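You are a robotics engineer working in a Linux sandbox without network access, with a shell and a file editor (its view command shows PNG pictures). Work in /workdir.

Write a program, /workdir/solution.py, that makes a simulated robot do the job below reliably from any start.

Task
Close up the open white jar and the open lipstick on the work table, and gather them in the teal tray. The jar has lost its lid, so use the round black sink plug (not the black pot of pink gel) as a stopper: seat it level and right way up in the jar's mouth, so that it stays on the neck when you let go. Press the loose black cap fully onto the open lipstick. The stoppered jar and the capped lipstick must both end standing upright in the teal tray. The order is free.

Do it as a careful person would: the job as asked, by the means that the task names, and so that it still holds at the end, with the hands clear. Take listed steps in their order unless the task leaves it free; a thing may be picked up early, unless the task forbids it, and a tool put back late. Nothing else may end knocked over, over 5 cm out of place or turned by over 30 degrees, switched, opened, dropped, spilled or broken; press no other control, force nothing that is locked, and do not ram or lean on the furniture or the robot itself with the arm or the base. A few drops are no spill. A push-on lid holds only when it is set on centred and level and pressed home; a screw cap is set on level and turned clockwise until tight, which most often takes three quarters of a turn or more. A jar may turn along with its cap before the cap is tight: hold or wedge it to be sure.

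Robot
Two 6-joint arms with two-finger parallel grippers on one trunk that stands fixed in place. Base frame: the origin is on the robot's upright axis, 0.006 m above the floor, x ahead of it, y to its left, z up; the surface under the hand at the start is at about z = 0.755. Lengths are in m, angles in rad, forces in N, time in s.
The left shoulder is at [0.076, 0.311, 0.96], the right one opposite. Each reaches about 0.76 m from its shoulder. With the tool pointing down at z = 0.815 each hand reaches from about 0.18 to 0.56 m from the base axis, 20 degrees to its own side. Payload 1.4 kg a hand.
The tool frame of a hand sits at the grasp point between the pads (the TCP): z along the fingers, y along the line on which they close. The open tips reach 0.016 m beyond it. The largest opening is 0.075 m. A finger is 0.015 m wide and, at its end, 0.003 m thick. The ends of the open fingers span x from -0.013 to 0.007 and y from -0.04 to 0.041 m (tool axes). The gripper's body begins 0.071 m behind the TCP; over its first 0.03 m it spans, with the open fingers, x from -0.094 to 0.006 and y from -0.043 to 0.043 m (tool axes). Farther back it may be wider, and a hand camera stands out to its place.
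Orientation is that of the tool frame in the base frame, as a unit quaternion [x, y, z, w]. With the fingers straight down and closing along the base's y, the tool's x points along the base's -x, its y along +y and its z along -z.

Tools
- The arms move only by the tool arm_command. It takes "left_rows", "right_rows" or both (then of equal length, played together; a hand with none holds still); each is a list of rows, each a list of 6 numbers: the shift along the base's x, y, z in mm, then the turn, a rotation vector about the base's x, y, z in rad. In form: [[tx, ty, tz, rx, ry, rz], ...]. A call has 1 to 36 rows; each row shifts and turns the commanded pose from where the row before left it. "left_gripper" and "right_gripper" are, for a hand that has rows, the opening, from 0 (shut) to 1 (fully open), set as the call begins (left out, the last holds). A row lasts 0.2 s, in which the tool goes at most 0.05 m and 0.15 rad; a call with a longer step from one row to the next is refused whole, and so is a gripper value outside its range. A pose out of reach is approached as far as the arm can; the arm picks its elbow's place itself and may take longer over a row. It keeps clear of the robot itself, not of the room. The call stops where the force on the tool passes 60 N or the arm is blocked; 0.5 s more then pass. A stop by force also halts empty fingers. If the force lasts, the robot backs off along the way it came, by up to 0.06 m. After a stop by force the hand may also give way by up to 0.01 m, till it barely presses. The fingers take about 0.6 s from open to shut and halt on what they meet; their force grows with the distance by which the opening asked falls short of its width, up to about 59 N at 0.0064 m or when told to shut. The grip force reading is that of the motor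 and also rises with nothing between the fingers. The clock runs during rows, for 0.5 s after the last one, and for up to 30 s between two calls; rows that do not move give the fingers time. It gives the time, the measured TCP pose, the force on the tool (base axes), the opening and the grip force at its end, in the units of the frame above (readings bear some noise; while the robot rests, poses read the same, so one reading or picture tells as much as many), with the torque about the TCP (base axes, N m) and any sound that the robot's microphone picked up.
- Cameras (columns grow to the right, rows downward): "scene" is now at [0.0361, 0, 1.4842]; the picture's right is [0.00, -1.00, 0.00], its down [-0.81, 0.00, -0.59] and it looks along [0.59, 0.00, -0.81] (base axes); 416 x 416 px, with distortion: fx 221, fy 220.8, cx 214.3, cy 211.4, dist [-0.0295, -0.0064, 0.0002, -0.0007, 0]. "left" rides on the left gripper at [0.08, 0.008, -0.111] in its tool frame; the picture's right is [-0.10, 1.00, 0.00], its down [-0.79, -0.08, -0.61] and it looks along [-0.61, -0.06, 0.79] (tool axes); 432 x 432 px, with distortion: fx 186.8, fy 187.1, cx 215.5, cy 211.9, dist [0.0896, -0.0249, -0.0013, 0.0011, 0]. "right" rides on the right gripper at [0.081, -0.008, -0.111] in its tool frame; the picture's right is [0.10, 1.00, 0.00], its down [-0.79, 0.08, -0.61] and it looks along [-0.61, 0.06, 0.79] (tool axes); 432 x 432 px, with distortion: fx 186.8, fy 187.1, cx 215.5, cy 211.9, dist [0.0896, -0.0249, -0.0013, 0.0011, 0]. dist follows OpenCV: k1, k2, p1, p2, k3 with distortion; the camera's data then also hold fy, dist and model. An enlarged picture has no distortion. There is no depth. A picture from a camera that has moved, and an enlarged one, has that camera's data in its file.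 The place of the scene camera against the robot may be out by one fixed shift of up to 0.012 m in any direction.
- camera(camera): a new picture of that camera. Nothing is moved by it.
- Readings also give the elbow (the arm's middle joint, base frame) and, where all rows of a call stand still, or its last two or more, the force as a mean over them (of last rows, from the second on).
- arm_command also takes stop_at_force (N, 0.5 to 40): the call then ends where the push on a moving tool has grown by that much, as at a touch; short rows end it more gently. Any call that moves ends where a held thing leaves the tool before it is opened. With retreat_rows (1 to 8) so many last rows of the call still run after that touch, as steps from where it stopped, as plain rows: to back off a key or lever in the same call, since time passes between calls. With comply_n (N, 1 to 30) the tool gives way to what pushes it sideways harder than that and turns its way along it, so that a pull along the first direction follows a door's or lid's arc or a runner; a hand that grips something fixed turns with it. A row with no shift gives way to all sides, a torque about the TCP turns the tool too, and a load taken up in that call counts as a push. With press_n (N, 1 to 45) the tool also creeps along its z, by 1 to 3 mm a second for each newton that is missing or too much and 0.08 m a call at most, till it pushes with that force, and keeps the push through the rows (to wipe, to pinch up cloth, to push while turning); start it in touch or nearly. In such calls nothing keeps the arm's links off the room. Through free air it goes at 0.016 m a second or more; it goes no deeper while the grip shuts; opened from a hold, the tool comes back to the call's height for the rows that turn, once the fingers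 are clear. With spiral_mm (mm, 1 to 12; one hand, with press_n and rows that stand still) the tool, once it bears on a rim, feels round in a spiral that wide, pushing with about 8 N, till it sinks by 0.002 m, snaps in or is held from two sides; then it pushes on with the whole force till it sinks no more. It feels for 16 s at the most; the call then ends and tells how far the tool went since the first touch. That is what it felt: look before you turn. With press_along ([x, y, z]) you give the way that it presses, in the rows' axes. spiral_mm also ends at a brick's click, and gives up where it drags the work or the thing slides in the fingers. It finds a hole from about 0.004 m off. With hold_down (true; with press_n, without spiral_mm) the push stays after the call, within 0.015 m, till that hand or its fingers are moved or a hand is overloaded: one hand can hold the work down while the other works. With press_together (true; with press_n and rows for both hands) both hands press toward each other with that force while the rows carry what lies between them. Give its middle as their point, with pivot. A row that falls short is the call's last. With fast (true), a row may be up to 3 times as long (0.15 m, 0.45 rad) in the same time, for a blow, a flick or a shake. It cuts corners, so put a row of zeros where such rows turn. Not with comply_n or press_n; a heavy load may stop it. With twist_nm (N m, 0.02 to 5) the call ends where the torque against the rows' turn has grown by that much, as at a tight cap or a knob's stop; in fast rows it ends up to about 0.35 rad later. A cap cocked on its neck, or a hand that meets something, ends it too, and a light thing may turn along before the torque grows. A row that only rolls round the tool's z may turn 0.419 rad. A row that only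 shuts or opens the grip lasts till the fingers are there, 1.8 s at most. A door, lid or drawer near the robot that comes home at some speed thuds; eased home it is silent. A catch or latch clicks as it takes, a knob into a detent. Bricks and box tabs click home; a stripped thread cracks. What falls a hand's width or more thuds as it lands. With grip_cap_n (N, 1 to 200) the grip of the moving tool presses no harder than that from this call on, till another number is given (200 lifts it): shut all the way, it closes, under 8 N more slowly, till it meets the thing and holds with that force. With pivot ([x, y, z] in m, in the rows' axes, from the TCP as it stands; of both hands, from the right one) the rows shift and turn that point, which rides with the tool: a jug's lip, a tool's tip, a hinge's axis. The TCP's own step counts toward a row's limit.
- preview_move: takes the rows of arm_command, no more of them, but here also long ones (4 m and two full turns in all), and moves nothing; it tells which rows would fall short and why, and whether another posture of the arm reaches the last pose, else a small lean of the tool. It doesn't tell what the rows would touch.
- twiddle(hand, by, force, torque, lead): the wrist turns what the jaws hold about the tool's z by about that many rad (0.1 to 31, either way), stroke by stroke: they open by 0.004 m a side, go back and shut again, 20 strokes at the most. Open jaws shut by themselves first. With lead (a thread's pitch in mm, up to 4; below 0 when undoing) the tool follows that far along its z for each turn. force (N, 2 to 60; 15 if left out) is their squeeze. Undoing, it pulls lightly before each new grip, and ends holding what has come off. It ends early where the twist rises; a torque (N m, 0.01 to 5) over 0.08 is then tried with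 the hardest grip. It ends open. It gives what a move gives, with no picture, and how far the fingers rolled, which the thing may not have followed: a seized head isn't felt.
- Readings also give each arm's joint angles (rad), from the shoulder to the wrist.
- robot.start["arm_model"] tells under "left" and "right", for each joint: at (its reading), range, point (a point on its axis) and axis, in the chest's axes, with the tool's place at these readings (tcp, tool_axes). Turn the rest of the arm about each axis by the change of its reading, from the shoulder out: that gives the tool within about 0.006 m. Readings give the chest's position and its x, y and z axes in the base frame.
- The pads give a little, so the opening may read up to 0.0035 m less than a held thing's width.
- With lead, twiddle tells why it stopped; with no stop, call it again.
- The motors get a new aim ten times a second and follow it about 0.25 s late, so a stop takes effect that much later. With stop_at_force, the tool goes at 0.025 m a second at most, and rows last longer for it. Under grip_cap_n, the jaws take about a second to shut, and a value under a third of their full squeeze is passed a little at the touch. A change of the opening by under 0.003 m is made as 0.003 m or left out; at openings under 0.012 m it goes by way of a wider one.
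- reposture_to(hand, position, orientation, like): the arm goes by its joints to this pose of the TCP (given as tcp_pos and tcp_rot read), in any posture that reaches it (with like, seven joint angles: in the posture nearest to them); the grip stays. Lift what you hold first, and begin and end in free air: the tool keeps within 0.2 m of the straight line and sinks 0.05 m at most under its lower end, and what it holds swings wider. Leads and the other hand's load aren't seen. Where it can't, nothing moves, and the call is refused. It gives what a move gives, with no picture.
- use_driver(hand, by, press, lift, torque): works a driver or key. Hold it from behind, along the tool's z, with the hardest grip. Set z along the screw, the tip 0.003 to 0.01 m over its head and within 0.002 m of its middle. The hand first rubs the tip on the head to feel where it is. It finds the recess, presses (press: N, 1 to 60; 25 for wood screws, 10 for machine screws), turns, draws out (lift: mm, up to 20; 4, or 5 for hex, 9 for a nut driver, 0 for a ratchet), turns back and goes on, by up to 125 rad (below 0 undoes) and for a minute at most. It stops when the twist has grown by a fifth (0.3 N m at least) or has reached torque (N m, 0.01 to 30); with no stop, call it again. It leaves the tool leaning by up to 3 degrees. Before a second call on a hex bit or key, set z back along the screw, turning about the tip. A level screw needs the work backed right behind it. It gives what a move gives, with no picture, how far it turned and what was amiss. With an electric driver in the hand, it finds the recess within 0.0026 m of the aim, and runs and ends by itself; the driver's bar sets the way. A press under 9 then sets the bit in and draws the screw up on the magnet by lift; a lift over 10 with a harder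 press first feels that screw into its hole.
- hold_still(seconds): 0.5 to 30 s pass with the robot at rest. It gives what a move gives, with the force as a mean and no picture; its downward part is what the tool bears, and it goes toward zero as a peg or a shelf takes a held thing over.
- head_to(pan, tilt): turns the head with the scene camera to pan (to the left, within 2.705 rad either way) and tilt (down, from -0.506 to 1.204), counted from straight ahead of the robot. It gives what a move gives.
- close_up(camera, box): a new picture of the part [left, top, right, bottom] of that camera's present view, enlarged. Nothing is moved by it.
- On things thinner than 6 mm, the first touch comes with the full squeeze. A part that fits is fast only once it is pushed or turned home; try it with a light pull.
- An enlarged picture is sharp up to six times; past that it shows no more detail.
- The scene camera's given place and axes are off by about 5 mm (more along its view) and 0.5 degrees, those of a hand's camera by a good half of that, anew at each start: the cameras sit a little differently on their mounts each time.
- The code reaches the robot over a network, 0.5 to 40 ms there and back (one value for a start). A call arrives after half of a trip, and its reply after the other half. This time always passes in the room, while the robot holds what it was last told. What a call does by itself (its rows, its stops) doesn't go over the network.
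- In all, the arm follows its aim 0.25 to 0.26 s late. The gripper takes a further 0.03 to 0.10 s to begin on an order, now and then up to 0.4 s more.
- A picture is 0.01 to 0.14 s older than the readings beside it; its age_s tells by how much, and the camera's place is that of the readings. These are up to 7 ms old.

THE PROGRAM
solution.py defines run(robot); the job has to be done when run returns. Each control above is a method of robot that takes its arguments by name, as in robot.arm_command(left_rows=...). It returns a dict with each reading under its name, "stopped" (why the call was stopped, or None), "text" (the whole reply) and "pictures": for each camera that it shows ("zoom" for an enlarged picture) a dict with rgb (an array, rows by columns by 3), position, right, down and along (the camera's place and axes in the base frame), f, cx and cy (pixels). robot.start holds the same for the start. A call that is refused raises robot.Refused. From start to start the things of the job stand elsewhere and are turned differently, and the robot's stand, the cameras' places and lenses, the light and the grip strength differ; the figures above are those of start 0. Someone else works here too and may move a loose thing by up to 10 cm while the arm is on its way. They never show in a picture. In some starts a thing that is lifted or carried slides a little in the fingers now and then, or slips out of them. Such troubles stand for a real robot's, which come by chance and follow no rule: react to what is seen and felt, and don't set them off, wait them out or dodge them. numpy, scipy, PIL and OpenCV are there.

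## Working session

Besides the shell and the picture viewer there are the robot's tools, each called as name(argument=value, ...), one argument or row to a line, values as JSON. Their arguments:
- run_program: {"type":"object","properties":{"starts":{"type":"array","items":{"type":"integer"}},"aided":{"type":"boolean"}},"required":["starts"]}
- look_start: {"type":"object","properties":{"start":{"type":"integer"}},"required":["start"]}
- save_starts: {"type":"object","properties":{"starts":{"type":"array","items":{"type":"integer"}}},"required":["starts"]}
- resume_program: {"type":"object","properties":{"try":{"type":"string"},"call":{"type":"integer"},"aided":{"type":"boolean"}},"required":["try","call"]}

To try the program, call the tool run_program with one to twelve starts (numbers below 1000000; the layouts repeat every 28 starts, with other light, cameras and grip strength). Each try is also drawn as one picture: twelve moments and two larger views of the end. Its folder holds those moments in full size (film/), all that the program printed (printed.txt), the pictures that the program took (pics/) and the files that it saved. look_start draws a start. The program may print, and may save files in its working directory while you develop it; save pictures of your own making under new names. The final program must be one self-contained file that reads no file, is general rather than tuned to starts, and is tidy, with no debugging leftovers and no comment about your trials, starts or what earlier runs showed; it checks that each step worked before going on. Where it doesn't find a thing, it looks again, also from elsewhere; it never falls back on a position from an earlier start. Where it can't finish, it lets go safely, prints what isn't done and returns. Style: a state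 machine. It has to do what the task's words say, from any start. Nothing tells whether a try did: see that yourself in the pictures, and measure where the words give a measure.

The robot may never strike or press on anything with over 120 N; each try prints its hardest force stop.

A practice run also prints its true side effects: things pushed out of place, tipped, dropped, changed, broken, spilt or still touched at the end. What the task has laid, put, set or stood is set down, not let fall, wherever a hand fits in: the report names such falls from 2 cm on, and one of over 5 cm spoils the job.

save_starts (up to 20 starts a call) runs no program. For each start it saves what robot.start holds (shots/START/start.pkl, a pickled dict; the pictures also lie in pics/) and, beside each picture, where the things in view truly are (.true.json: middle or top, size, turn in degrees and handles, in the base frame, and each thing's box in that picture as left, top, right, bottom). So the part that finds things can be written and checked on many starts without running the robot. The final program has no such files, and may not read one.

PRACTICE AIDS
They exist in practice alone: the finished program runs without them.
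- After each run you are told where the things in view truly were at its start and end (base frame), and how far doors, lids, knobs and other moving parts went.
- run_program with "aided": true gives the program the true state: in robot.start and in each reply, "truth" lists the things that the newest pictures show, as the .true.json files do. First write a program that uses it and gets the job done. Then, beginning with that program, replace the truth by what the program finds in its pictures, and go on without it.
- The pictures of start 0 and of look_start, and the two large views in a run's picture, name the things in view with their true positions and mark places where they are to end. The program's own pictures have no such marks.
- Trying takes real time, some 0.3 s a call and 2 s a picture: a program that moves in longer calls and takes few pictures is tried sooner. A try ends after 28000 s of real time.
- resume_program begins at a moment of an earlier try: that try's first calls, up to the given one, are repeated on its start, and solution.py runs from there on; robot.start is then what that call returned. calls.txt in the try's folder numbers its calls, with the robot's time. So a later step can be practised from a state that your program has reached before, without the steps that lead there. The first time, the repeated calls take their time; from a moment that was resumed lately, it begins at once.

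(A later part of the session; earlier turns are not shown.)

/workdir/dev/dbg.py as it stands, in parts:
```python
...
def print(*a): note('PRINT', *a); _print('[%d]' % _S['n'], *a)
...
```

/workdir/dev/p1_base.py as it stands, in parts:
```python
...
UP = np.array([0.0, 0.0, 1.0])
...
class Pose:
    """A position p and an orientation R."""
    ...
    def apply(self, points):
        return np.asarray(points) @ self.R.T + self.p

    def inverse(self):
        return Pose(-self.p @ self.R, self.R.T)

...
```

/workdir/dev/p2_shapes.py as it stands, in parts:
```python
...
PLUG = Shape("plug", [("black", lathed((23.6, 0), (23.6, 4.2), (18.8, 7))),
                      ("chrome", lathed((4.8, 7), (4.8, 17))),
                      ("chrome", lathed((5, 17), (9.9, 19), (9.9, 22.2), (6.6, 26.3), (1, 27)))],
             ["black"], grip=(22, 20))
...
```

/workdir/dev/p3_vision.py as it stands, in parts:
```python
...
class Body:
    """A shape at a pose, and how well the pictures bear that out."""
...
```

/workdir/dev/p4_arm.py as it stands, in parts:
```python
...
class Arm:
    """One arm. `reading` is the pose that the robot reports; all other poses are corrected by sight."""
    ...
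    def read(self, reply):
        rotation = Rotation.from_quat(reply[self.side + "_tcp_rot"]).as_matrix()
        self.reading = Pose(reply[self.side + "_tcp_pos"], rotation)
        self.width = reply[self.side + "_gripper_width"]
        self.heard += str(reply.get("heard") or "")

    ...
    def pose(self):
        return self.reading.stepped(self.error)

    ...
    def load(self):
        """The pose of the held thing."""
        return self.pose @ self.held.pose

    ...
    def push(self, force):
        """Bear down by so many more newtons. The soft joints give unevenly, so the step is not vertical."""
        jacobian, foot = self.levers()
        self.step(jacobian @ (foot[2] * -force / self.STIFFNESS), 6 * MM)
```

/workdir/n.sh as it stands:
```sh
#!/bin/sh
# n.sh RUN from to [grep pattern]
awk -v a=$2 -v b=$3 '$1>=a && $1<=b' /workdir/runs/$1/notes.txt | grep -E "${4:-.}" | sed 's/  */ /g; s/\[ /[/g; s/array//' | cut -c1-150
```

```bash
cd /workdir && ./n.sh 021_start11 40 210 'lower|hop|true|HEARD|PRINT' | cut -c1-110 | tail -110
```

```text
 46 lower [-0.6 -1.6 -36.3] off 3.09 lag 0.00 tilt 1.06 0.00
 47 true cap 526 249 868 y28 t1
 49 lower [-1.1 0.6 -34.4] off 1.00 lag 2.00 tilt 0.88 0.00
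 50 true cap 526 249 865 y28 t1
 52 lower [-0.7 0.6 -31.5] off 0.97 lag 2.91 tilt 0.85 0.00
 53 true cap 527 249 865 y28 t1
 55 lower [-2.5 0.8 -31.3] off 2.88 lag 6.52 tilt 0.54 0.00
 56 true cap 525 249 859 y28 t1
 58 lower [-0.6 0.5 -25. ] off 0.95 lag 4.14 tilt 0.98 0.00
 59 true cap 526 249 857 y28 t1
 61 lower [-1. 0.6 -23. ] off 0.86 lag 5.97 tilt 0.91 0.10
 62 true cap 527 249 855 y28 t1
 64 lower [-2.4 0.7 -21.6] off 2.60 lag 8.39 tilt 0.80 0.17
 65 true cap 524 249 850 y28 t1
 67 lower [0.8 0.4 -15.7] off 3.03 lag 6.39 tilt 0.92 0.13
 68 true cap 526 249 849 y28 t1
 70 lower [-1.4 0.6 -15.4] off 1.09 lag 9.89 tilt 0.81 0.20
 71 true cap 527 249 848 y28 t1
 73 lower [-2.3 0.7 -14. ] off 2.36 lag 12.31 tilt 0.83 0.20
 74 true cap 526 249 842 y28 t1
 76 true cap 525 249 841 y28 t1
 76 lower [-1.5 0. -8.8] off 0.95 lag 10.98 tilt 1.04 0.19
 77 true cap 524 250 839 y28 t1
 79 true cap 523 250 839 y28 t1
 79 lower [-0.5 -0.4 -5.5] off 1.17 lag 10.77 tilt 1.10 0.14
 80 true cap 524 250 839 y28 t1
 82 lower [0.9 -0.6 -5.1] off 3.28 lag 12.33 tilt 1.03 0.08
 83 true cap 525 250 838 y28 t1
 85 lower [-0.4 -0.5 -4.6] off 1.31 lag 11.88 tilt 1.03 0.26
 86 true lip 525 250 799 y-62 t2 | cap 528 249 838 y28 t1
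 88 lower [-2.9 0.6 -4.1] off 3.17 lag 12.26 tilt 1.27 1.48
 89 true lip 525 250 799 y-62 t0 | cap 526 250 838 y28 t1
 91 lower [-1.7 -0.3 -4.2] off 1.34 lag 12.36 tilt 1.02 0.24
 94 lower [-1.7 -0.3 -4. ] off 1.33 lag 12.59 tilt 1.05 0.20
 97 lower [-1.7 -0.3 -4. ] off 1.33 lag 12.85 tilt 1.06 0.21
 98 true cap 523 250 837 y28 t1
100 lower [1.4 -1.2 -2.8] off 3.85 lag 11.91 tilt 1.23 0.25
101 true cap 524 250 836 y28 t1
103 lower [0.9 -1.3 -2.5] off 3.05 lag 11.61 tilt 1.33 0.18
104 true cap 527 249 837 y28 t1
106 lower [-2.8 0.6 -3.1] off 3.23 lag 12.21 tilt 1.37 0.23
109 lower [-2.8 0.6 -3.2] off 3.21 lag 12.23 tilt 1.37 0.30
110 true cap 525 249 837 y28 t1
112 lower [-0.4 0.3 -2.9] off 0.57 lag 11.94 tilt 1.22 0.09
113 true cap 523 249 836 y28 t2
115 lower [1.5 0.1 -1.7] off 2.81 lag 0.00 tilt 1.38 0.06
115 hop
116 true lip 524 249 799 y-62 t1 | cap 521 249 844 y28 t2
117 true lip 525 250 799 y-62 t0 | cap 524 249 840 y28 t2
119 lower [0.5 0.2 -6.5] off 2.18 lag 0.00 tilt 1.36 0.11
120 true cap 526 249 840 y28 t1
122 lower [-1. 0.4 -6. ] off 0.49 lag 0.00 tilt 1.28 0.05
123 true cap 526 249 838 y28 t1
125 lower [-0.9 0.4 -4.7] off 0.42 lag 0.77 tilt 1.28 0.13
126 true cap 525 249 836 y28 t1
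128 lower [-0.4 0.3 -2.6] off 0.52 lag 0.72 tilt 1.21 0.27
129 true cap 524 249 834 y28 t2
131 lower [1. 0.1 -0. ] off 1.48 lag 0.00 tilt 1.57 0.32
134 lower [1.1 0.1 -0. ] off 1.51 lag 2.00 tilt 1.56 0.20
135 true lip 525 250 799 y-62 t1 | cap 525 249 834 y28 t2
137 lower [1. 0.2 0.3] off 1.41 lag 3.70 tilt 1.38 1.37
140 true lip 524 250 799 y-62 t0
140 lower [1. 0.3 0.2] off 1.38 lag 5.78 tilt 1.41 0.88
140 hop
141 true lip 524 249 799 y-62 t2 | cap 521 249 844 y28 t3
142 true lip 525 250 799 y-62 t0 | cap 524 249 841 y28 t2
144 lower [0.7 0.2 -6.8] off 2.34 lag 0.00 tilt 1.61 0.14
145 true cap 526 249 840 y28 t2
147 lower [-0.9 0.4 -5.8] off 0.39 lag 0.00 tilt 1.42 0.12
148 true cap 527 249 840 y28 t2
150 lower [-1.7 0.4 -5.9] off 1.08 lag 2.09 tilt 1.41 0.28
151 true cap 525 249 837 y28 t2
153 lower [-0.2 0.2 -3.3] off 0.80 lag 1.57 tilt 1.70 0.42
154 true cap 526 249 836 y28 t2
156 lower [-0.8 0.3 -2.5] off 0.39 lag 2.78 tilt 1.66 0.23
159 lower [-0.8 0.3 -1.9] off 0.55 lag 0.00 tilt 1.62 0.25
162 lower [-0.8 0.3 -1.9] off 0.54 lag 2.00 tilt 1.63 0.26
165 lower [-0.8 0.3 -1.9] off 0.53 lag 4.00 tilt 1.64 0.25
168 lower [-0.8 0.3 -1.9] off 0.54 lag 6.01 tilt 1.64 0.28
168 hop
169 true lip 524 249 799 y-62 t1 | cap 522 249 846 y28 t3
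170 true lip 525 250 799 y-62 t0 | cap 525 249 842 y28 t2
172 lower [0.2 0.2 -8.2] off 1.47 lag 0.00 tilt 1.95 0.31
173 true cap 526 249 842 y28 t2
175 lower [-0.5 0.3 -8.2] off 0.61 lag 2.88 tilt 1.84 0.20
176 true cap 527 249 840 y28 t2
178 lower [-1.7 0.4 -6. ] off 1.05 lag 3.56 tilt 1.73 0.17
181 lower [-1.7 0.4 -6. ] off 1.06 lag 5.67 tilt 1.73 0.22
184 lower [-1.7 0.4 -6. ] off 1.05 lag 7.78 tilt 1.73 0.23
187 lower [-1.7 0.4 -6. ] off 1.04 lag 9.90 tilt 1.72 0.23
190 lower [-1.8 0.4 -6. ] off 1.05 lag 12.02 tilt 1.72 0.25
193 lower [-1.7 0.4 -6. ] off 1.03 lag 14.13 tilt 1.72 0.23
196 lower [-1.7 0.4 -6. ] off 1.03 lag 16.24 tilt 1.72 0.24
199 lower [-1.7 0.4 -6. ] off 1.02 lag 18.36 tilt 1.72 0.24
202 lower [-1.7 0.4 -6. ] off 1.01 lag 20.48 tilt 1.72 0.24
205 lower [-1.7 0.4 -6. ] off 1.00 lag 22.59 tilt 1.72 0.24
208 lower [-1.7 0.4 -6. ] off 0.99 lag 24.71 tilt 1.72 0.24
208 PRINT thread_cap: the cap does not go down into its place
```

```bash
cd /workdir && sed -n '172,215p' runs/021_start11/calls.txt | cut -c1-200; ./n.sh 021_start11 208 232 | cut -c1-130
```

```text
172 80.2 s close_up
173 81.0 s arm_command
174 81.0 s close_up
175 81.0 s close_up
176 81.8 s arm_command
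177 81.8 s close_up
178 81.9 s close_up
179 82.7 s arm_command
180 82.7 s close_up
181 82.7 s close_up
182 83.5 s arm_command
183 83.6 s close_up
184 83.6 s close_up
185 84.4 s arm_command
186 84.4 s close_up
187 84.5 s close_up
188 85.3 s arm_command
189 85.3 s close_up
190 85.3 s close_up
191 86.1 s arm_command
192 86.1 s close_up
193 86.2 s close_up
194 87.0 s arm_command
195 87.0 s close_up
196 87.0 s close_up
197 87.8 s arm_command
198 87.9 s close_up
199 87.9 s close_up
200 88.7 s arm_command
201 88.7 s close_up
202 88.8 s close_up
203 89.6 s arm_command
204 89.6 s close_up
205 89.6 s close_up
206 90.4 s arm_command
207 90.4 s close_up
208 90.5 s close_up
209 91.3 s arm_command
210 96.6 s arm_command
211 97.9 s arm_command
212 99.0 s arm_command
213 102.3 s arm_command
214 103.6 s arm_command
215 104.7 s arm_command
208 helper 0.99 0.95
208 pair open l m0.85 s0.98 cap m0.96 s1.00 d [-0. -0. 0. -0. -0. 0.]
208 lower [-1.7 0.4 -6. ] off 0.99 lag 24.71 tilt 1.72 0.24
208 thread_cap FAILED open l m0.85 s0.98 cap m0.96 s1.00
208 PRINT thread_cap: the cap does not go down into its place
208 == recover over 90.40
211 true cap 522 249 861 y28 t3
212 true cap 529 248 881 y28 t2
213 true cap 485 190 877 y91 t2
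213 lower [0.5 -2.4 -90.9] off 0.62 lag 0.00 tilt 3.02 0.00
214 true cap 489 188 856 y91 t2
214 lower [-2.9 0.2 -68.9] off 0.39 lag 9.84 tilt 2.17 0.00
215 true cap 487 187 833 y91 t2
215 lower [-0.8 0.8 -45.7] off 0.11 lag 10.76 tilt 2.11 0.00
216 true cap 487 187 816 y91 t2
216 lower [-1.1 1.1 -29.2] off 0.17 lag 10.27 tilt 2.11 0.00
217 true cap 487 187 806 y91 t2
217 lower [-0.6 0.5 -18.4] off 0.08 lag 9.69 tilt 2.11 0.00
218 true cap 487 187 799 y91 t2
218 lower [-1. 0.6 -12.3] off 0.07 lag 10.04 tilt 2.11 0.00
219 true cap 488 187 795 y91 t2
219 lower [-1.6 0.4 -8. ] off 0.13 lag 10.06 tilt 2.11 0.00
220 true cap 487 187 793 y91 t2
220 lower [-0.9 0.2 -5.2] off 0.01 lag 10.07 tilt 2.10 0.00
221 true cap 486 187 790 y91 t2
221 lower [-0.1 -0.5 -3.1] off 0.17 lag 9.96 tilt 2.17 0.00
222 true cap 485 188 788 y91 t2
222 lower [1.2 -0.3 -1. ] off 0.27 lag 0.00 tilt 2.39 0.00
223 lower [1.2 -0.3 -0.9] off 0.27 lag 1.90 tilt 2.39 0.00
224 lower [1.3 -0.1 -0.7] off 0.27 lag 3.70 tilt 2.39 0.00
225 lower [0.8 -0.9 -0.7] off 0.24 lag 5.69 tilt 2.59 0.00
226 == put_back over 113.10
227 true cap 485 188 788 y91 t0
229 == let_go over 116.80
232 confirm tray m0.96 s0.97 (([405.7, -67. , 760. ]), 76, 0)
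```

```bash
cd /workdir && ./n.sh 021_start13 140 225 'lower|hop|true|HEARD|PRINT|force|==' | cut -c1-110
```

```text
141 lower [-1.3 -0.1 -3.7] off 0.75 lag 6.17 tilt 0.39 2.20
142 true cap 540 179 832 y23 t1
144 lower [0.4 -0.8 -2.8] off 2.13 lag 7.26 tilt 0.40 1.74
145 true cap 541 179 832 y23 t1
147 lower [-0.5 -0.5 -2.9] off 1.02 lag 7.31 tilt 0.26 1.85
148 true cap 541 179 833 y23 t1
150 lower [-0.7 -0.4 -3. ] off 0.79 lag 7.45 tilt 0.21 1.94
151 true cap 542 179 833 y23 t1
153 lower [-1.7 -0.1 -2.9] off 1.37 lag 9.35 tilt 0.28 1.58
154 true cap 541 179 831 y23 t1
156 lower [-0.3 -0.5 -0.8] off 0.80 lag 0.00 tilt 0.22 1.92
159 lower [-1. -0.7 -1. ] off 1.41 lag 2.12 tilt 0.22 0.46
160 true cap 540 179 828 y23 t1
162 lower [0.6 -1. 2.1] off 1.54 lag 1.11 tilt 0.73 1.53
163 true cap 541 179 828 y23 t1
165 lower [-0.1 -0.4 2.2] off 0.61 lag 2.99 tilt 0.49 2.28
166 true cap 541 179 827 y23 t1
168 == thread_cap over 87.10
168 lower [-1.6 -1.1 -13.6] off 0.37 lag 0.00 tilt 0.49 0.00
169 true cap 540 179 822 y23 t2
169 lower [-1. -0.3 -8.7] off 0.16 lag 0.00 tilt 0.83 0.00
170 true cap 541 179 819 y23 t2
170 lower [-1. -0.3 -5.5] off 0.15 lag 0.00 tilt 0.94 0.00
171 true lip 540 179 794 y26 t1 | cap 541 179 816 y23 t2
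171 lower [-0.9 0.1 -3. ] off 0.03 lag 0.00 tilt 0.83 0.00
172 true lip 540 179 794 y26 t0 | cap 541 179 815 y23 t2
172 lower [-0.6 0.2 -1.8] off 0.02 lag 0.00 tilt 0.98 0.00
173 lower [-0.9 0.1 -1.4] off 0.11 lag 1.60 tilt 0.98 0.00
174 lower [-0.8 0.4 -1.1] off 0.13 lag 3.30 tilt 0.98 0.00
175 lower [-0.7 0.3 -1.2] off 0.09 lag 5.39 tilt 1.20 0.00
178 true lip 540 178 794 y26 t0 | cap 541 179 815 y24 t2
180 true cap 541 179 815 y23 t2
183 true cap 541 178 815 y23 t2
194 true lip 543 176 794 y29 t0 | cap 638 144 980 y26 t28
194 force 48
194 PRINT press_cap: the cap does not snap home
194 == recover over 117.80
198 true cap 447 194 865 y94 t2
198 lower [1.7 3.5 -83.5] off 0.86 lag 0.00 tilt 1.91 0.00
199 true cap 451 197 845 y95 t3
199 lower [-3.6 0.7 -62.1] off 0.48 lag 7.86 tilt 1.03 0.00
200 true cap 450 198 824 y95 t3
200 lower [-2.2 -0.6 -41.5] off 0.28 lag 9.00 tilt 1.03 0.00
201 true cap 448 199 810 y95 t3
201 lower [0.2 -0.2 -26.9] off 0.29 lag 8.92 tilt 1.16 0.00
202 true cap 449 198 800 y95 t3
202 lower [-1. 0.5 -16.6] off 0.04 lag 8.03 tilt 1.16 0.00
203 true cap 450 198 795 y95 t3
203 lower [-1.9 0.4 -11.5] off 0.14 lag 8.74 tilt 1.16 0.00
204 true cap 450 198 791 y95 t3
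204 lower [-1.8 0.5 -7.4] off 0.12 lag 8.67 tilt 1.16 0.00
205 true cap 448 198 787 y95 t3
205 lower [-0.3 -0.5 -4.2] off 0.23 lag 8.05 tilt 1.16 0.00
206 true cap 449 198 785 y95 t3
206 lower [-0.4 0.1 -2.6] off 0.07 lag 8.45 tilt 1.16 0.00
207 true cap 449 198 784 y95 t3
207 lower [-0.5 0.2 -0.7] off 0.07 lag 0.00 tilt 1.23 0.00
208 lower [-0.4 0.7 -0.4] off 0.13 lag 1.69 tilt 1.41 0.00
209 lower [-0.3 1.3 -0.3] off 0.23 lag 3.59 tilt 1.42 0.00
210 true cap 449 198 784 y95 t2
210 lower [-0.3 1.1 -0.1] off 0.20 lag 5.38 tilt 1.52 0.00
211 == put_back over 139.90
212 true cap 450 199 783 y95 t0
214 == let_go over 143.80
221 == survey over 148.50
```

```bash
cd /workdir && cp solution.py /tmp/sol_dbg.py && cat > solution.py <<'E'
def run(robot):
    print(robot.start["text"][:900])
    for i in range(2):
        r = robot.arm_command(left_rows=[[0,0,-2,0,0,0]])
        print(r["text"][:330])
E
```

```text
(no output)
```

resume_program(
  try="021_start11",
  call=200,
)

```text
start 11: the program ran to its end; ended at 90 s after 2 calls; force stops 0; side effects: tray lipstick/cap is still touched; picture: runs/022_start11/film.png
truly, at the start (base frame, m): lipstick middle [0.525, 0.25, 0.799], turned -62.0 degrees; nail remover jar middle [0.543, -0.112, 0.806], turned 59.0 degrees; teal sorting tray top [0.415, -0.061, 0.769], turned 76.0 degrees; plug middle [0.439, -0.195, 0.779], turned -138.0 degrees; sorting tray middle [0.415, -0.061, 0.776], turned 76.0 degrees; settled polish bottle middle [0.632, -0.171, 0.803], turned -90.0 degrees; settled polish bottle middle [0.633, -0.121, 0.803], turned -90.0 degrees; settled polish bottle middle [0.633, -0.071, 0.803], turned -90.0 degrees; lipstick cap middle [0.485, 0.19, 0.788], turned 90.0 degrees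; badge blank middle [0.642, -0.231, 0.77], turned -90.0 degrees; badge blank middle [0.641, -0.306, 0.77], turned -90.0 degrees; filled resin mould middle [0.644, 0.019, 0.773], turned 98.0 degrees; painted tip bar middle [0.627, 0.369, 0.775], turned 84.0 degrees
truly, at the end (base frame, m): lipstick middle [0.525, 0.25, 0.799], turned -62.0 degrees; nail remover jar middle [0.543, -0.112, 0.806], turned 59.0 degrees; lipstick cap middle [0.527, 0.249, 0.84], turned 28.0 degrees; bare tip bar middle [0.626, 0.254, 0.775], turned 90.0 degrees; bare tip bar middle [0.671, 0.254, 0.775], turned 93.0 degrees; used tip bar middle [0.625, 0.139, 0.775], turned 96.0 degrees; painted tip bar middle [0.627, 0.369, 0.775], turned 84.0 degrees; used tip bar middle [0.67, 0.139, 0.775], turned 99.0 degrees; painted tip bar middle [0.672, 0.369, 0.775], turned 87.0 degrees; gel brush middle [0.729, 0.248, 0.771], turned 94.0 degrees; gel pot middle [0.732, 0.398, 0.777], turned 90.0 degrees; filled resin mould middle [0.644, 0.019, 0.773], turned 98.0 degrees; sorting tray middle [0.415, -0.061, 0.776], turned 76.0 degrees; electric nail file middle [0.728, 0.059, 0.778], turned 92.0 degrees; electric nail file switch middle [0.73, -0.002, 0.794], slid to 0.0 (shut 0.0, open 0.012); settled polish bottle middle [0.633, -0.071, 0.803], turned -90.0 degrees
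truly, parts that move: electric nail file switch slides from 0 (shut) to 12 (open) mm: 0 at the start, 0 to 0 on the way, 0 at the end
time_s: 88.7
left_tcp_pos: [0.5301, 0.2464, 0.8487]
left_tcp_rot: [0.541, 0.826, -0.068, 0.139]
left_contact_force: [-0.4, -0.2, 0.9]
left_moment: [0.0, 0.03, 0.02]
left_gripper_width: 0.0191
left_grip_force: 58.9
left_joint angles: [0.105, 0.768, 0.0, 1.271, 0.913, 1.325, -1.03]
left_elbow: [0.2619, 0.279, 1.1499]
right_tcp_pos: [0.3727, 0.1733, 0.9146]
right_tcp_rot: [-0.205, 0.931, 0.074, 0.293]
right_contact_force: [-3.5, -6.8, -1.8]
right_moment: [0.1, 0.03, -0.01]
right_gripper_width: 0.075
right_grip_force: 0.2
right_joint angles: [1.042, 0.897, 0.0, 0.855, 0.857, 1.892, 0.52]
right_elbow: [0.1739, -0.105, 1.125]
left joints allow a turn about the tool's z of: [0.873, 0.0]
chest position: [0.0, 0.0001, 0.9599]
chest axes: [[1.0, 0.0, 0.0], [0.0, 1.0, 0.0], [0.0, 0.0, 1.0]]
head pan, tilt: [0.0, 1.049]
time_s: 89.4
left_tcp_pos: [0.5301, 0.2464, 0.8487]
left_tcp_rot: [0.541, 0.826, -0.068, 0.139]
left_contact_force: [-0.8, -0.3, 0.9]
left_moment: [0.01, 0.05, 0.01]
left_gripper_width: 0.0191
left_grip_force: 58.7
left_joint angles: [0.105, 0.768, 0.0, 1.271, 0.913, 1.325, -1.03]
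left_elbow: [0.2619, 0.279, 1.1499]
right_tcp_po
time_s: 90.1
left_tcp_pos: [0.5301, 0.2464, 0.8487]
left_tcp_rot: [0.541, 0.826, -0.068, 0.139]
left_contact_force: [-0.1, 0.1, 1.6]
left_moment: [0.03, 0.06, -0.02]
left_gripper_width: 0.0191
left_grip_force: 58.5
left_joint angles: [0.105, 0.768, 0.0, 1.271, 0.913, 1.325, -1.03]
left_elbow: [0.2619, 0.279, 1.1499]
right_tcp_po
```

```bash
cd /workdir && cat > solution.py <<'E'
def run(robot):
    def pv(rows):
        r = robot.preview_move(left_rows=rows)
        print({k: v for k, v in r.items() if k not in ('text', 'pictures')})
    pv([[0,0,-5,0,0,0],[0,0,-60,0,0,0]])
    for i in range(3):
        r = robot.arm_command(right_rows=[[0,-15,0,0,0,0]])
        pv([[0,0,-30,0,0,0],[0,0,-60,0,0,0]])
    print([k for k in r])
E
```

```text
(no output)
```

resume_program(
  try="021_start11",
  call=200,
)

```text
start 11: the program ran to its end; ended at 91 s after 7 calls; force stops 0; side effects: tray lipstick/cap is still touched; picture: runs/023_start11/film.png
truly, at the start (base frame, m): lipstick middle [0.525, 0.25, 0.799], turned -62.0 degrees; nail remover jar middle [0.543, -0.112, 0.806], turned 59.0 degrees; teal sorting tray top [0.415, -0.061, 0.769], turned 76.0 degrees; plug middle [0.439, -0.195, 0.779], turned -138.0 degrees; sorting tray middle [0.415, -0.061, 0.776], turned 76.0 degrees; settled polish bottle middle [0.632, -0.171, 0.803], turned -90.0 degrees; settled polish bottle middle [0.633, -0.121, 0.803], turned -90.0 degrees; settled polish bottle middle [0.633, -0.071, 0.803], turned -90.0 degrees; lipstick cap middle [0.485, 0.19, 0.788], turned 90.0 degrees; badge blank middle [0.642, -0.231, 0.77], turned -90.0 degrees; badge blank middle [0.641, -0.306, 0.77], turned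 -90.0 degrees; filled resin mould middle [0.644, 0.019, 0.773], turned 98.0 degrees; painted tip bar middle [0.627, 0.369, 0.775], turned 84.0 degrees
truly, at the end (base frame, m): lipstick middle [0.525, 0.25, 0.799], turned -62.0 degrees; nail remover jar middle [0.543, -0.112, 0.806], turned 59.0 degrees; teal sorting tray top [0.415, -0.061, 0.769], turned 76.0 degrees; plug middle [0.439, -0.195, 0.779], turned -138.0 degrees; lipstick cap middle [0.527, 0.249, 0.84], turned 28.0 degrees; bare tip bar middle [0.626, 0.254, 0.775], turned 90.0 degrees; bare tip bar middle [0.671, 0.254, 0.775], turned 93.0 degrees; used tip bar middle [0.625, 0.139, 0.775], turned 96.0 degrees; painted tip bar middle [0.627, 0.369, 0.775], turned 84.0 degrees; used tip bar middle [0.67, 0.139, 0.775], turned 99.0 degrees; painted tip bar middle [0.672, 0.369, 0.775], turned 87.0 degrees; gel brush middle [0.729, 0.248, 0.771], turned 94.0 degrees; sorting tray middle [0.415, -0.061, 0.776], turned 76.0 degrees; gel pot middle [0.732, 0.398, 0.777], turned 90.0 degrees; filled resin mould middle [0.644, 0.019, 0.773], turned 98.0 degrees; electric nail file middle [0.728, 0.059, 0.778], turned 92.0 degrees
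{'stopped': None, 'left hand would fall short': 'row 1, 2 (row 1: the arm would meet the other arm; short by 0.005 m and 0.0 rad; no clear posture reaches the last pose from here; it does with the tool turned by [-0.105, -0.244, 0.052] rad about the base axes)'}
{'stopped': None, 'left hand would fall short': 'row 2 (row 2: the arm would meet the other arm; short by 0.062 m and 0.0 rad; no clear posture reaches the last pose from here; it does with the tool turned by [-0.244, -0.105, 0.0] rad about the base axes)'}
{'stopped': None, 'left hand would fall short': 'row 2 (row 2: the arm would meet the other arm; short by 0.035 m and 0.0 rad; no clear posture reaches the last pose from here; it does with the tool turned by [-0.105, -0.244, 0.052] rad about the base axes)'}
{'stopped': None, 'every row is in reach': ''}
['stopped', 'text', 'time_s', 'left_tcp_pos', 'left_tcp_rot', 'left_contact_force', 'left_moment', 'left_gripper_width', 'left_grip_force', 'left_joint angles', 'left_elbow', 'right_tcp_pos', 'right_tcp_rot', 'right_contact_force', 'right_moment', 'right_gripper_width', 'right_grip_force', 'right_joint angles', 'right_elbow', "right joints allow a turn about the tool's z of", 'chest position', 'chest axes', 'head pan, tilt', 'pictures']
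```

```bash
cd /workdir; ./n.sh 021_start19 318 430 'lower|hop|true|HEARD|PRINT|force|==|ERR|load|confirm' | cut -c1-110
```

```text
318 lower [-0.7 0.2 -1.8] off 0.09 lag 5.88 tilt 1.15 0.00
319 true cap 337 101 808 y55 t2
320 load capped m0.88 s0.72 w 19.00 d [-0.1 0. -0.2 -0.1 -0.4 -0.3] tilt 1.84
320 == set_down over 165.10
321 true lip 339 102 788 y-116 t0 | cap 339 102 807 y54 t0
323 == let_go over 169.20
326 confirm tray m0.95 s0.95 (([346.1, 72.8, 760. ]), 85, 0)
327 confirm jar m0.00 s0.10 None
328 confirm plug m0.92 s0.96 (([324.8, -168.2, 760. ]), 0, 0)
329 confirm capped m0.63 s0.81 (([350.8, 114.2, 763.5]), -34, 0)
333 confirm jar m0.61 s0.94 (([494.6, 32.1, 760. ]), 0, 0)
333 == survey over 173.70
333 ERRAND jar left [(-30, 22, 53), (-35, 22, 19)]
348 == approach over 190.50
349 true jar 483 19 791 y4 t0
350 == take over 194.50
351 true jar 480 22 806 y4 t1
352 load jar m0.63 s0.77 w 45.00 d [-0.1 -0.7 -0.3 0. -0.1 -0.4] tilt 1.25
353 true jar 481 21 833 y4 t1
354 true jar 335 32 843 y-1 t0
355 load jar m0.48 s0.83 w 44.80 d [-0.2 0. 0.2 0. -0.1 0.1] tilt 0.52
357 true jar 334 32 837 y-1 t1
358 true jar 335 31 832 y-1 t2
358 == carry over 202.40
359 lower [-0.5 1.1 -38.7] off 0.19 lag 0.00 tilt 0.16 0.00
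360 true jar 338 28 823 y-1 t2
361 lower [-3.3 3.8 -29.1] off 0.82 lag 3.89 tilt 0.28 0.00
362 true jar 335 31 812 y-1 t2
363 lower [-1.2 1.7 -18.6] off 0.12 lag 3.62 tilt 0.33 0.00
364 true jar 335 31 806 y-1 t2
365 lower [-0.4 1. -12.1] off 0.20 lag 3.64 tilt 0.36 0.00
366 true jar 336 30 802 y-1 t2
367 lower [-1.6 2.1 -8.7] off 0.22 lag 4.50 tilt 0.39 0.00
368 true jar 336 30 800 y-1 t2
369 lower [-1.6 2.2 -6. ] off 0.23 lag 4.84 tilt 0.42 0.00
370 true jar 336 31 797 y-1 t2
371 lower [-1.4 1.3 -3.5] off 0.08 lag 4.41 tilt 0.58 0.00
372 true jar 335 32 796 y-1 t2
373 lower [-0.8 1. -2.2] off 0.09 lag 5.16 tilt 1.05 0.00
374 true jar 335 31 796 y-1 t2
375 lower [-1. 1.2 -2.1] off 0.15 lag 7.00 tilt 0.90 0.00
377 lower [-1. 1.2 -2.2] off 0.13 lag 9.12 tilt 0.95 0.00
379 lower [-0.9 1.2 -2.4] off 0.12 lag 11.31 tilt 1.24 0.00
380 true jar 336 31 796 y-1 t2
381 lower [-1.1 1.2 -2.2] off 0.15 lag 13.08 tilt 1.15 0.00
383 lower [-1. 1.3 -2.3] off 0.14 lag 15.26 tilt 1.26 0.00
384 true lip 339 101 788 y-116 t0 | cap 339 101 807 y54 t0
385 lower [-1.1 1.4 -2.3] off 0.16 lag 17.25 tilt 1.41 0.00
387 lower [-1.2 1.4 -2.4] off 0.17 lag 19.28 tilt 1.41 0.00
389 lower [-1.2 1.5 -2.4] off 0.19 lag 21.29 tilt 1.53 0.00
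391 lower [-1.2 1.6 -2.5] off 0.19 lag 23.46 tilt 1.72 0.00
392 true jar 336 30 796 y0 t3
393 lower [-1.2 1.7 -2.7] off 0.20 lag 25.65 tilt 2.25 0.00
393 PRINT set_down: the jar does not go down into its place
393 == recover over 217.30
394 true jar 321 46 797 y0 t8
395 true jar 337 31 827 y0 t3
396 true jar 483 13 836 y4 t0
396 lower [-0.9 4.6 -48.6] off 0.78 lag 0.00 tilt 1.09 0.00
397 true jar 485 16 822 y4 t1
397 lower [-3.2 1.6 -34.8] off 0.45 lag 3.24 tilt 1.31 0.00
398 true jar 484 17 810 y4 t1
398 lower [-1.8 0.7 -22.9] off 0.14 lag 3.45 tilt 1.45 0.00
399 true jar 484 18 804 y4 t1
399 lower [-1.1 0.5 -16.3] off 0.04 lag 4.94 tilt 1.42 0.00
400 true jar 484 18 799 y4 t1
400 lower [-2.3 0.3 -11.2] off 0.25 lag 5.48 tilt 1.56 0.00
401 true jar 483 18 794 y4 t1
401 lower [-1.1 0.1 -6.4] off 0.12 lag 4.57 tilt 1.45 0.00
402 true jar 483 18 792 y4 t1
402 lower [-0.6 0.5 -4.2] off 0.09 lag 4.69 tilt 1.33 0.00
403 true jar 483 18 791 y4 t1
403 lower [-0.7 0.6 -3.2] off 0.03 lag 5.69 tilt 1.33 0.00
404 true jar 484 18 791 y4 t1
404 lower [-1.4 0.9 -3.4] off 0.10 lag 7.80 tilt 1.44 0.00
405 lower [-0.9 1.4 -3.2] off 0.16 lag 9.60 tilt 1.44 0.00
406 lower [-1.4 1.1 -3.2] off 0.13 lag 11.60 tilt 1.44 0.00
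407 lower [-1.6 0.5 -3. ] off 0.14 lag 13.48 tilt 1.31 0.00
408 lower [-1.6 0.9 -3.2] off 0.14 lag 15.60 tilt 1.45 0.00
409 lower [-1.4 0.9 -2.5] off 0.15 lag 16.97 tilt 1.20 0.00
410 lower [-1.7 0.8 -2.6] off 0.18 lag 19.08 tilt 1.31 0.00
411 lower [-1.4 0.7 -2.3] off 0.14 lag 20.77 tilt 1.20 0.00
412 lower [-1.6 0.6 -2.2] off 0.18 lag 22.67 tilt 1.20 0.00
413 true jar 484 18 791 y4 t0
413 lower [-1.2 1.1 -2.2] off 0.16 lag 24.66 tilt 1.09 0.00
413 PRINT put_back: the jar does not go down into its place
413 == recover over 235.80
414 true jar 484 18 791 y3 t0
416 == let_go over 240.40
419 confirm tray m0.95 s0.93 (([346.6, 72.4, 760. ]), 85, 0)
420 confirm plug m0.92 s0.96 (([324.8, -168.2, 760. ]), 0, 0)
421 confirm capped m0.62 s0.83 (([351.1, 113.9, 763.5]), -34, 0)
425 confirm jar m0.61 s0.94 (([495.3, 29.8, 760. ]), 0, 0)
425 == survey over 246.10
425 ERRAND jar right [(30, 29, 86), (55, 29, 44)]
```

```bash
cd /workdir && ./n.sh 021_start15 0 999 'true.*tray' | cut -c1-140; ./n.sh 021_start15 200 270 'lower|hop|true|HEARD|PRINT|force|==|ERR|load|confirm|rest' | cut -c1-110 | tail -52
```

```text
 1 true lip 432 104 786 y-111 t0 | jar 498 -82 793 y-32 t0 | plug 314 -122 767 y-167 t0 | tray 304 68 763 y-85 t0 | cap 393 200 775 y95 t0
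131 true lip 299 110 790 y-131 t0 | cap 299 110 810 y49 t0 | tray 305 68 763 y-85 t0
135 true lip 301 108 790 y-131 t0 | cap 300 108 810 y48 t0 | tray 305 67 763 y-85 t0
187 true lip 301 109 790 y-131 t0 | jar 310 45 798 y-13 t1 | cap 301 109 810 y49 t0 | tray 306 68 763 y-85 t0
193 true tray 306 69 763 y-85 t0
199 true lip 302 111 790 y-131 t0 | cap 302 111 810 y49 t0 | tray 307 70 763 y-85 t0
200 load jar m0.58 s0.91 w 44.80 d [1.2 0.1 -0.6 -0. 1. 0.2] tilt 0.57
200 rest [-1.7 -1.4 -2.4] 0.57
200 == set_down over 147.50
201 true jar 311 46 797 y-13 t0
203 == let_go over 152.00
206 confirm tray m0.93 s0.96 (([296.4, 67. , 760. ]), 95, 0)
207 confirm jar m0.65 s0.85 (([300.6, 44.1, 763.5]), 19, 0)
208 confirm plug m0.94 s0.89 (([302.7, -125.4, 760. ]), 0, 0)
209 confirm capped m0.74 s0.96 (([291.9, 108.8, 763.5]), -41, 0)
209 == survey over 157.40
209 ERRAND plug right [(30, 22, 61), (49, 22, 38)]
219 == approach over 168.40
220 true plug 314 -123 767 y-167 t0
221 == take over 172.20
222 true plug 308 -127 787 y-167 t1
223 load plug m0.85 s0.93 w 20.10 d [-0.1 -0.3 0.1 -0.1 0.3 0.1] tilt 1.56
224 true plug 309 -127 869 y-167 t1
225 true plug 318 44 877 y-149 t1
226 load plug m0.65 s0.97 w 20.10 d [-0. -0. -0. 0.1 -0.1 0. ] tilt 1.07
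228 true plug 312 46 873 y-148 t1
228 == carry over 179.70
229 lower [-0.9 -0.6 -21.2] off 0.34 lag 0.00 tilt 0.43 0.00
230 true plug 311 47 869 y-148 t1
231 lower [-0.5 -1.3 -17.6] off 0.51 lag 3.82 tilt 0.12 0.00
232 true plug 311 47 863 y-148 t1
233 lower [-0.4 -1.3 -11.6] off 0.51 lag 4.00 tilt 0.14 0.00
234 true plug 311 47 859 y-148 t1
235 lower [-0.7 -1.7 -7.4] off 0.79 lag 3.86 tilt 0.12 0.00
236 true plug 310 46 855 y-148 t1
237 lower [0.4 -0.2 -4. ] off 0.95 lag 3.06 tilt 0.13 0.00
238 true plug 310 45 853 y-148 t1
239 lower [0.1 -0.4 -2.7] off 0.43 lag 3.75 tilt 0.19 0.00
240 true plug 309 44 851 y-148 t1
241 lower [1.3 1.3 0.4] off 1.59 lag 0.00 tilt 0.78 0.00
242 true jar 311 47 797 y-13 t0
243 lower [1.3 1.3 0.4] off 1.61 lag 2.03 tilt 0.75 0.00
244 true jar 312 47 797 y-13 t0 | plug 310 45 851 y-148 t1
245 lower [1.3 1.3 0.3] off 1.59 lag 4.08 tilt 0.72 0.00
246 true lip 303 111 790 y-131 t0 | cap 303 111 810 y49 t0
247 lower [1.3 1.3 0.4] off 1.52 lag 6.00 tilt 0.77 0.00
248 true lip 303 112 790 y-131 t0 | cap 303 112 810 y49 t0
249 load plug m0.69 s0.93 w 20.10 d [-0. 0. -0. 0. -0. 0.] tilt 0.76
249 rest [1. 0.9 0.3] 0.76
249 == set_down over 187.90
250 true plug 310 45 851 y-148 t0
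252 == let_go over 192.00
255 confirm tray m0.96 s0.97 (([296.6, 67.5, 760. ]), 95, 0)
256 confirm jar m0.71 s0.95 (([300.5, 44.6, 763.5]), 19, 0)
257 confirm plug m0.72 s0.86 (([299.7, 43. , 843.9]), 19, 0)
258 confirm capped m0.75 s0.93 (([292.4, 109.5, 763.5]), -42, 0)
258 == survey over 197.00
258 PRINT done
```

```bash
cd /workdir && for s in 9 10 11 13 14 16 17 18 19; do echo $s $(grep ' rest ' runs/021_start$s/notes.txt | tail -1) $(tail -1 runs/021_start$s/printed.txt | grep -oE "'(jar|plug)': \([^)]*\)"); done; cat > solution.py <<'E'
def run(robot):
    side = 'left' if robot.start['left_gripper_width'] < 0.025 else 'right'
    for f in (5, 12, 20, 30, 42):
        r = robot.arm_command(**{side+'_rows': [[0]*6]*8}, press_n=f, press_along=[0,0,-1], hold_down=True)
        print(f, r[side+'_tcp_pos'], r[side+'_contact_force'], r.get('heard'), r['stopped'], [(t['name'], t['centre'], t['tilt']) for t in r.get('truth', []) if t['name'] in ('plug', 'nail remover jar')])
E
```

```text
9 281 rest [-0.3 0.1 -0.2] 0.83 'jar': (413, -2, 808, -143, 0) 'plug': (413, -2, 861, 177, 0)
10 316 rest [-0.1 -1.4 -0.3] 0.69 'jar': (389, -38, 807, -64, 0) 'plug': (389, -38, 861, -79, 0)
11 508 rest [ 0.2 -1. -0.3] 0.66 'jar': (411, -84, 810, 77, 0) 'plug': (410, -84, 863, -120, 0)
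13 527 rest [-0.5 -0.3 -0.3] 0.86 'jar': (401, 31, 805, -65, 0) 'plug': (401, 31, 859, 21, 0)
14 303 rest [ 0.9 -0.1 -0.1] 0.99 'jar': (410, -48, 812, 158, 0) 'plug': (409, -48, 866, -87, 0)
16 355 rest [-1.1 -0. -0.2] 0.60 'jar': (344, -34, 801, -125, 0) 'plug': (345, -35, 854, -58, 0)
17 296 rest [ 0.5 -0.1 -0.2] 1.06 'jar': (345, -127, 814, -93, 0) 'plug': (344, -128, 867, -128, 0)
18 281 rest [ 0.2 1.5 -0.8] 0.42 'jar': (365, 18, 805, -71, 0) 'plug': (364, 16, 859, -159, 0)
19 524 rest [-0.5 -0.2 -0.1] 0.45 'jar': (336, 37, 795, 34, 0) 'plug': (335, 37, 848, -138, 0)
```

resume_program(
  try="021_start9",
  call=281,
  aided=true,
)

```text
start 9: the program ran to its end; ended at 207 s after 5 calls; force stops 0; side effects: basin drain plug tipped; basin drain plug is still touched; picture: runs/024_start9/film.png
truly, at the start (base frame, m): lipstick middle [0.515, 0.175, 0.797], turned -178.0 degrees; nail remover jar middle [0.528, 0.018, 0.804], turned -158.0 degrees; teal sorting tray top [0.411, 0.026, 0.767], turned 89.0 degrees; plug middle [0.487, -0.151, 0.777], turned 147.0 degrees; sorting tray middle [0.411, 0.026, 0.774], turned 89.0 degrees; settled polish bottle middle [0.622, -0.117, 0.801], turned -87.0 degrees; settled polish bottle middle [0.619, -0.067, 0.801], turned -87.0 degrees; settled polish bottle middle [0.625, -0.167, 0.801], turned -87.0 degrees; lipstick cap middle [0.455, 0.184, 0.786], turned 93.0 degrees; filled resin mould middle [0.624, 0.023, 0.771], turned 101.0 degrees; badge blank middle [0.638, -0.226, 0.768], turned -87.0 degrees; painted tip bar middle [0.585, 0.372, 0.773], turned 87.0 degrees; badge blank middle [0.642, -0.301, 0.768], turned -87.0 degrees; used tip bar middle [0.597, 0.142, 0.773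], turned 99.0 degrees
truly, at the end (base frame, m): lipstick middle [0.413, 0.067, 0.801], turned 150.0 degrees; nail remover jar middle [0.393, -0.016, 0.814], turned -159.0 degrees; teal sorting tray top [0.411, 0.023, 0.767], turned 89.0 degrees; plug middle [0.44, 0.033, 0.794], turned 177.0 degrees; sorting tray middle [0.411, 0.023, 0.774], turned 89.0 degrees; lipstick cap middle [0.413, 0.067, 0.82], turned 60.0 degrees; filled resin mould middle [0.624, 0.023, 0.771], turned 101.0 degrees; used tip bar middle [0.597, 0.142, 0.773], turned 99.0 degrees; settled polish bottle middle [0.619, -0.067, 0.801], turned -87.0 degrees; used tip bar middle [0.642, 0.144, 0.773], turned 102.0 degrees; settled polish bottle middle [0.622, -0.117, 0.801], turned -87.0 degrees; electric nail file middle [0.706, 0.069, 0.776], turned 95.0 degrees; bare tip bar middle [0.591, 0.257, 0.773], turned 93.0 degrees; electric nail file switch middle [0.712, 0.008, 0.792], slid to 0.0 (shut 0.0, open 0.012); settled polish bottle middle [0.625, -0.167, 0.801], turned -87.0 degrees; bare tip bar middle [0.636, 0.259, 0.773], turned 96.0 degrees
truly, parts that move: electric nail file switch slides from 0 (shut) to 12 (open) mm: 0 at the start, 0 to 0 on the way, 0 at the end; remover tin lid turns from 0 (shut) to 105 (open) degrees: -0 at the start, -0 to -0 on the way, -0 at the end
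5 [0.4079, -0.0024, 0.8747] [3.8, 2.3, 6.6] None None [('nail remover jar', [0.413, -0.001, 0.808], 0), ('plug', [0.413, -0.002, 0.861], 0)]
12 [0.4092, -0.0011, 0.8739] [2.6, 0.9, 10.7] None None [('nail remover jar', [0.414, -0.001, 0.808], 0), ('plug', [0.414, -0.001, 0.861], 0)]
20 [0.4252, 0.0127, 0.8723] [-0.8, -1.1, 14.2] None None [('nail remover jar', [0.431, 0.014, 0.808], 0), ('plug', [0.43, 0.014, 0.861], 0)]
30 [0.4589, 0.0477, 0.8655] [-0.5, 1.5, 14.8] None None [('nail remover jar', [0.443, 0.032, 0.812], 23), ('plug', [0.462, 0.05, 0.859], 23)]
42 [0.4411, 0.0337, 0.7951] [-4.2, -3.4, 15.4] None None [('nail remover jar', [0.393, -0.016, 0.814], 37), ('plug', [0.44, 0.033, 0.794], 42)]
```

```bash
cd /workdir && python3 - <<'E'
import pickle,numpy as np
s=pickle.load(open('shots/9/start.pkl','rb'))
import json
def conv(o):
    if isinstance(o,dict): return {k:conv(v) for k,v in o.items() if k!='rgb'}
    if isinstance(o,np.ndarray): return o.tolist()
    if isinstance(o,(list,tuple)): return [conv(x) for x in o]
    if isinstance(o,np.generic): return o.item()
    return o
ex=conv(dict(arm_model=s['arm_model'],pictures=s['pictures']))
src=''.join(open(f'dev/{n}.py').read() for n in ('p1_base','p2_shapes','p3_vision','p4_arm'))
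src+='''
EX=%r
def run(robot):
    robot.start.update(EX)
    side = 'left' if robot.start['left_gripper_width'] < 0.025 else 'right'
    arm=Arm(robot,side)
    arm.held=Body(PLUG, arm.pose.inverse()@Pose(arm.pose.apply(Arm.PAD)-UP*.022))
    ac=robot.arm_command
    class R:
        def arm_command(s,**k):
            s.r=ac(**k); return s.r
    arm.robot=R()
    for f in range(3,46,3):
        arm.push(3); r=arm.robot.r
        print(f, r[side+'_contact_force'], r.get('heard'), [(t['centre'], t['tilt']) for t in r.get('truth', []) if t['name'] in ('plug', 'nail remover jar')])
'''%ex
open('solution.py','w').write(src)
E
```

```text
(no output)
```

resume_program(
  try="021_start9",
  call=281,
  aided=true,
)

```text
start 9: the program ran to its end; ended at 216 s after 15 calls; force stops 0; side effects: basin drain plug is still touched; picture: runs/025_start9/film.png
truly, at the start (base frame, m): lipstick middle [0.515, 0.175, 0.797], turned -178.0 degrees; nail remover jar middle [0.528, 0.018, 0.804], turned -158.0 degrees; teal sorting tray top [0.411, 0.026, 0.767], turned 89.0 degrees; plug middle [0.487, -0.151, 0.777], turned 147.0 degrees; sorting tray middle [0.411, 0.026, 0.774], turned 89.0 degrees; settled polish bottle middle [0.622, -0.117, 0.801], turned -87.0 degrees; settled polish bottle middle [0.619, -0.067, 0.801], turned -87.0 degrees; settled polish bottle middle [0.625, -0.167, 0.801], turned -87.0 degrees; lipstick cap middle [0.455, 0.184, 0.786], turned 93.0 degrees; filled resin mould middle [0.624, 0.023, 0.771], turned 101.0 degrees; badge blank middle [0.638, -0.226, 0.768], turned -87.0 degrees; painted tip bar middle [0.585, 0.372, 0.773], turned 87.0 degrees; badge blank middle [0.642, -0.301, 0.768], turned -87.0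 degrees; used tip bar middle [0.597, 0.142, 0.773], turned 99.0 degrees
truly, at the end (base frame, m): lipstick middle [0.413, 0.071, 0.801], turned 149.0 degrees; nail remover jar middle [0.42, 0.004, 0.808], turned -143.0 degrees; teal sorting tray top [0.413, 0.028, 0.767], turned 90.0 degrees; plug middle [0.421, 0.005, 0.861], turned 178.0 degrees; lipstick cap middle [0.413, 0.071, 0.82], turned 59.0 degrees; sorting tray middle [0.413, 0.028, 0.774], turned 90.0 degrees; settled polish bottle middle [0.619, -0.067, 0.801], turned -87.0 degrees; filled resin mould middle [0.624, 0.023, 0.771], turned 101.0 degrees; used tip bar middle [0.597, 0.142, 0.773], turned 99.0 degrees; settled polish bottle middle [0.622, -0.117, 0.801], turned -87.0 degrees; settled polish bottle middle [0.625, -0.167, 0.801], turned -87.0 degrees; used tip bar middle [0.642, 0.144, 0.773], turned 102.0 degrees; electric nail file switch middle [0.712, 0.008, 0.792], slid to 0.0 (shut 0.0, open 0.012); electric nail file middle [0.706, 0.069, 0.776], turned 95.0 degrees; bare tip bar middle [0.591, 0.257, 0.773], turned 93.0 degrees; badge blank middle [0.638, -0.226, 0.768], turned -87.0 degrees
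truly, parts that move: electric nail file switch slides from 0 (shut) to 12 (open) mm: 0 at the start, 0 to 0 on the way, 0 at the end
3 [-1.4, -1.7, 3.9] None [([0.413, -0.002, 0.808], 0), ([0.412, -0.002, 0.861], 0)]
6 [-4.5, -4.7, 6.2] None [([0.413, -0.002, 0.808], 0), ([0.413, -0.002, 0.861], 0)]
9 [-3.3, -3.2, 10.4] None [([0.413, -0.001, 0.808], 0), ([0.413, -0.002, 0.861], 0)]
12 [0.1, 0.6, 13.9] None [([0.414, -0.001, 0.808], 0), ([0.413, -0.002, 0.861], 0)]
15 [-0.8, -1.4, 17.2] None [([0.414, -0.001, 0.808], 0), ([0.413, -0.001, 0.861], 0)]
18 [-0.4, 0.2, 22.1] None [([0.414, -0.001, 0.808], 0), ([0.414, -0.001, 0.861], 0)]
21 [-2.8, -1.8, 24.4] None [([0.414, -0.001, 0.808], 1), ([0.414, -0.001, 0.861], 1)]
24 [-0.7, -2.1, 27.6] None [([0.415, 0.0, 0.808], 1), ([0.415, 0.0, 0.861], 1)]
27 [-0.7, -1.8, 33.2] None [([0.416, 0.0, 0.808], 1), ([0.416, 0.001, 0.861], 1)]
30 [-3.3, -3.2, 34.1] None [([0.416, 0.001, 0.808], 1), ([0.416, 0.001, 0.861], 1)]
33 [-2.3, -2.1, 37.3] None [([0.417, 0.002, 0.808], 1), ([0.417, 0.002, 0.861], 1)]
36 [-5.9, -3.9, 41.3] None [([0.418, 0.002, 0.808], 1), ([0.418, 0.003, 0.861], 1)]
39 [-7.3, -5.3, 45.3] None [([0.418, 0.003, 0.808], 2), ([0.419, 0.003, 0.861], 2)]
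42 [-9.1, -6.2, 48.7] None [([0.419, 0.003, 0.808], 2), ([0.42, 0.004, 0.861], 2)]
45 [-11.7, -9.7, 52.3] None [([0.42, 0.004, 0.808], 2), ([0.421, 0.005, 0.861], 2)]
```

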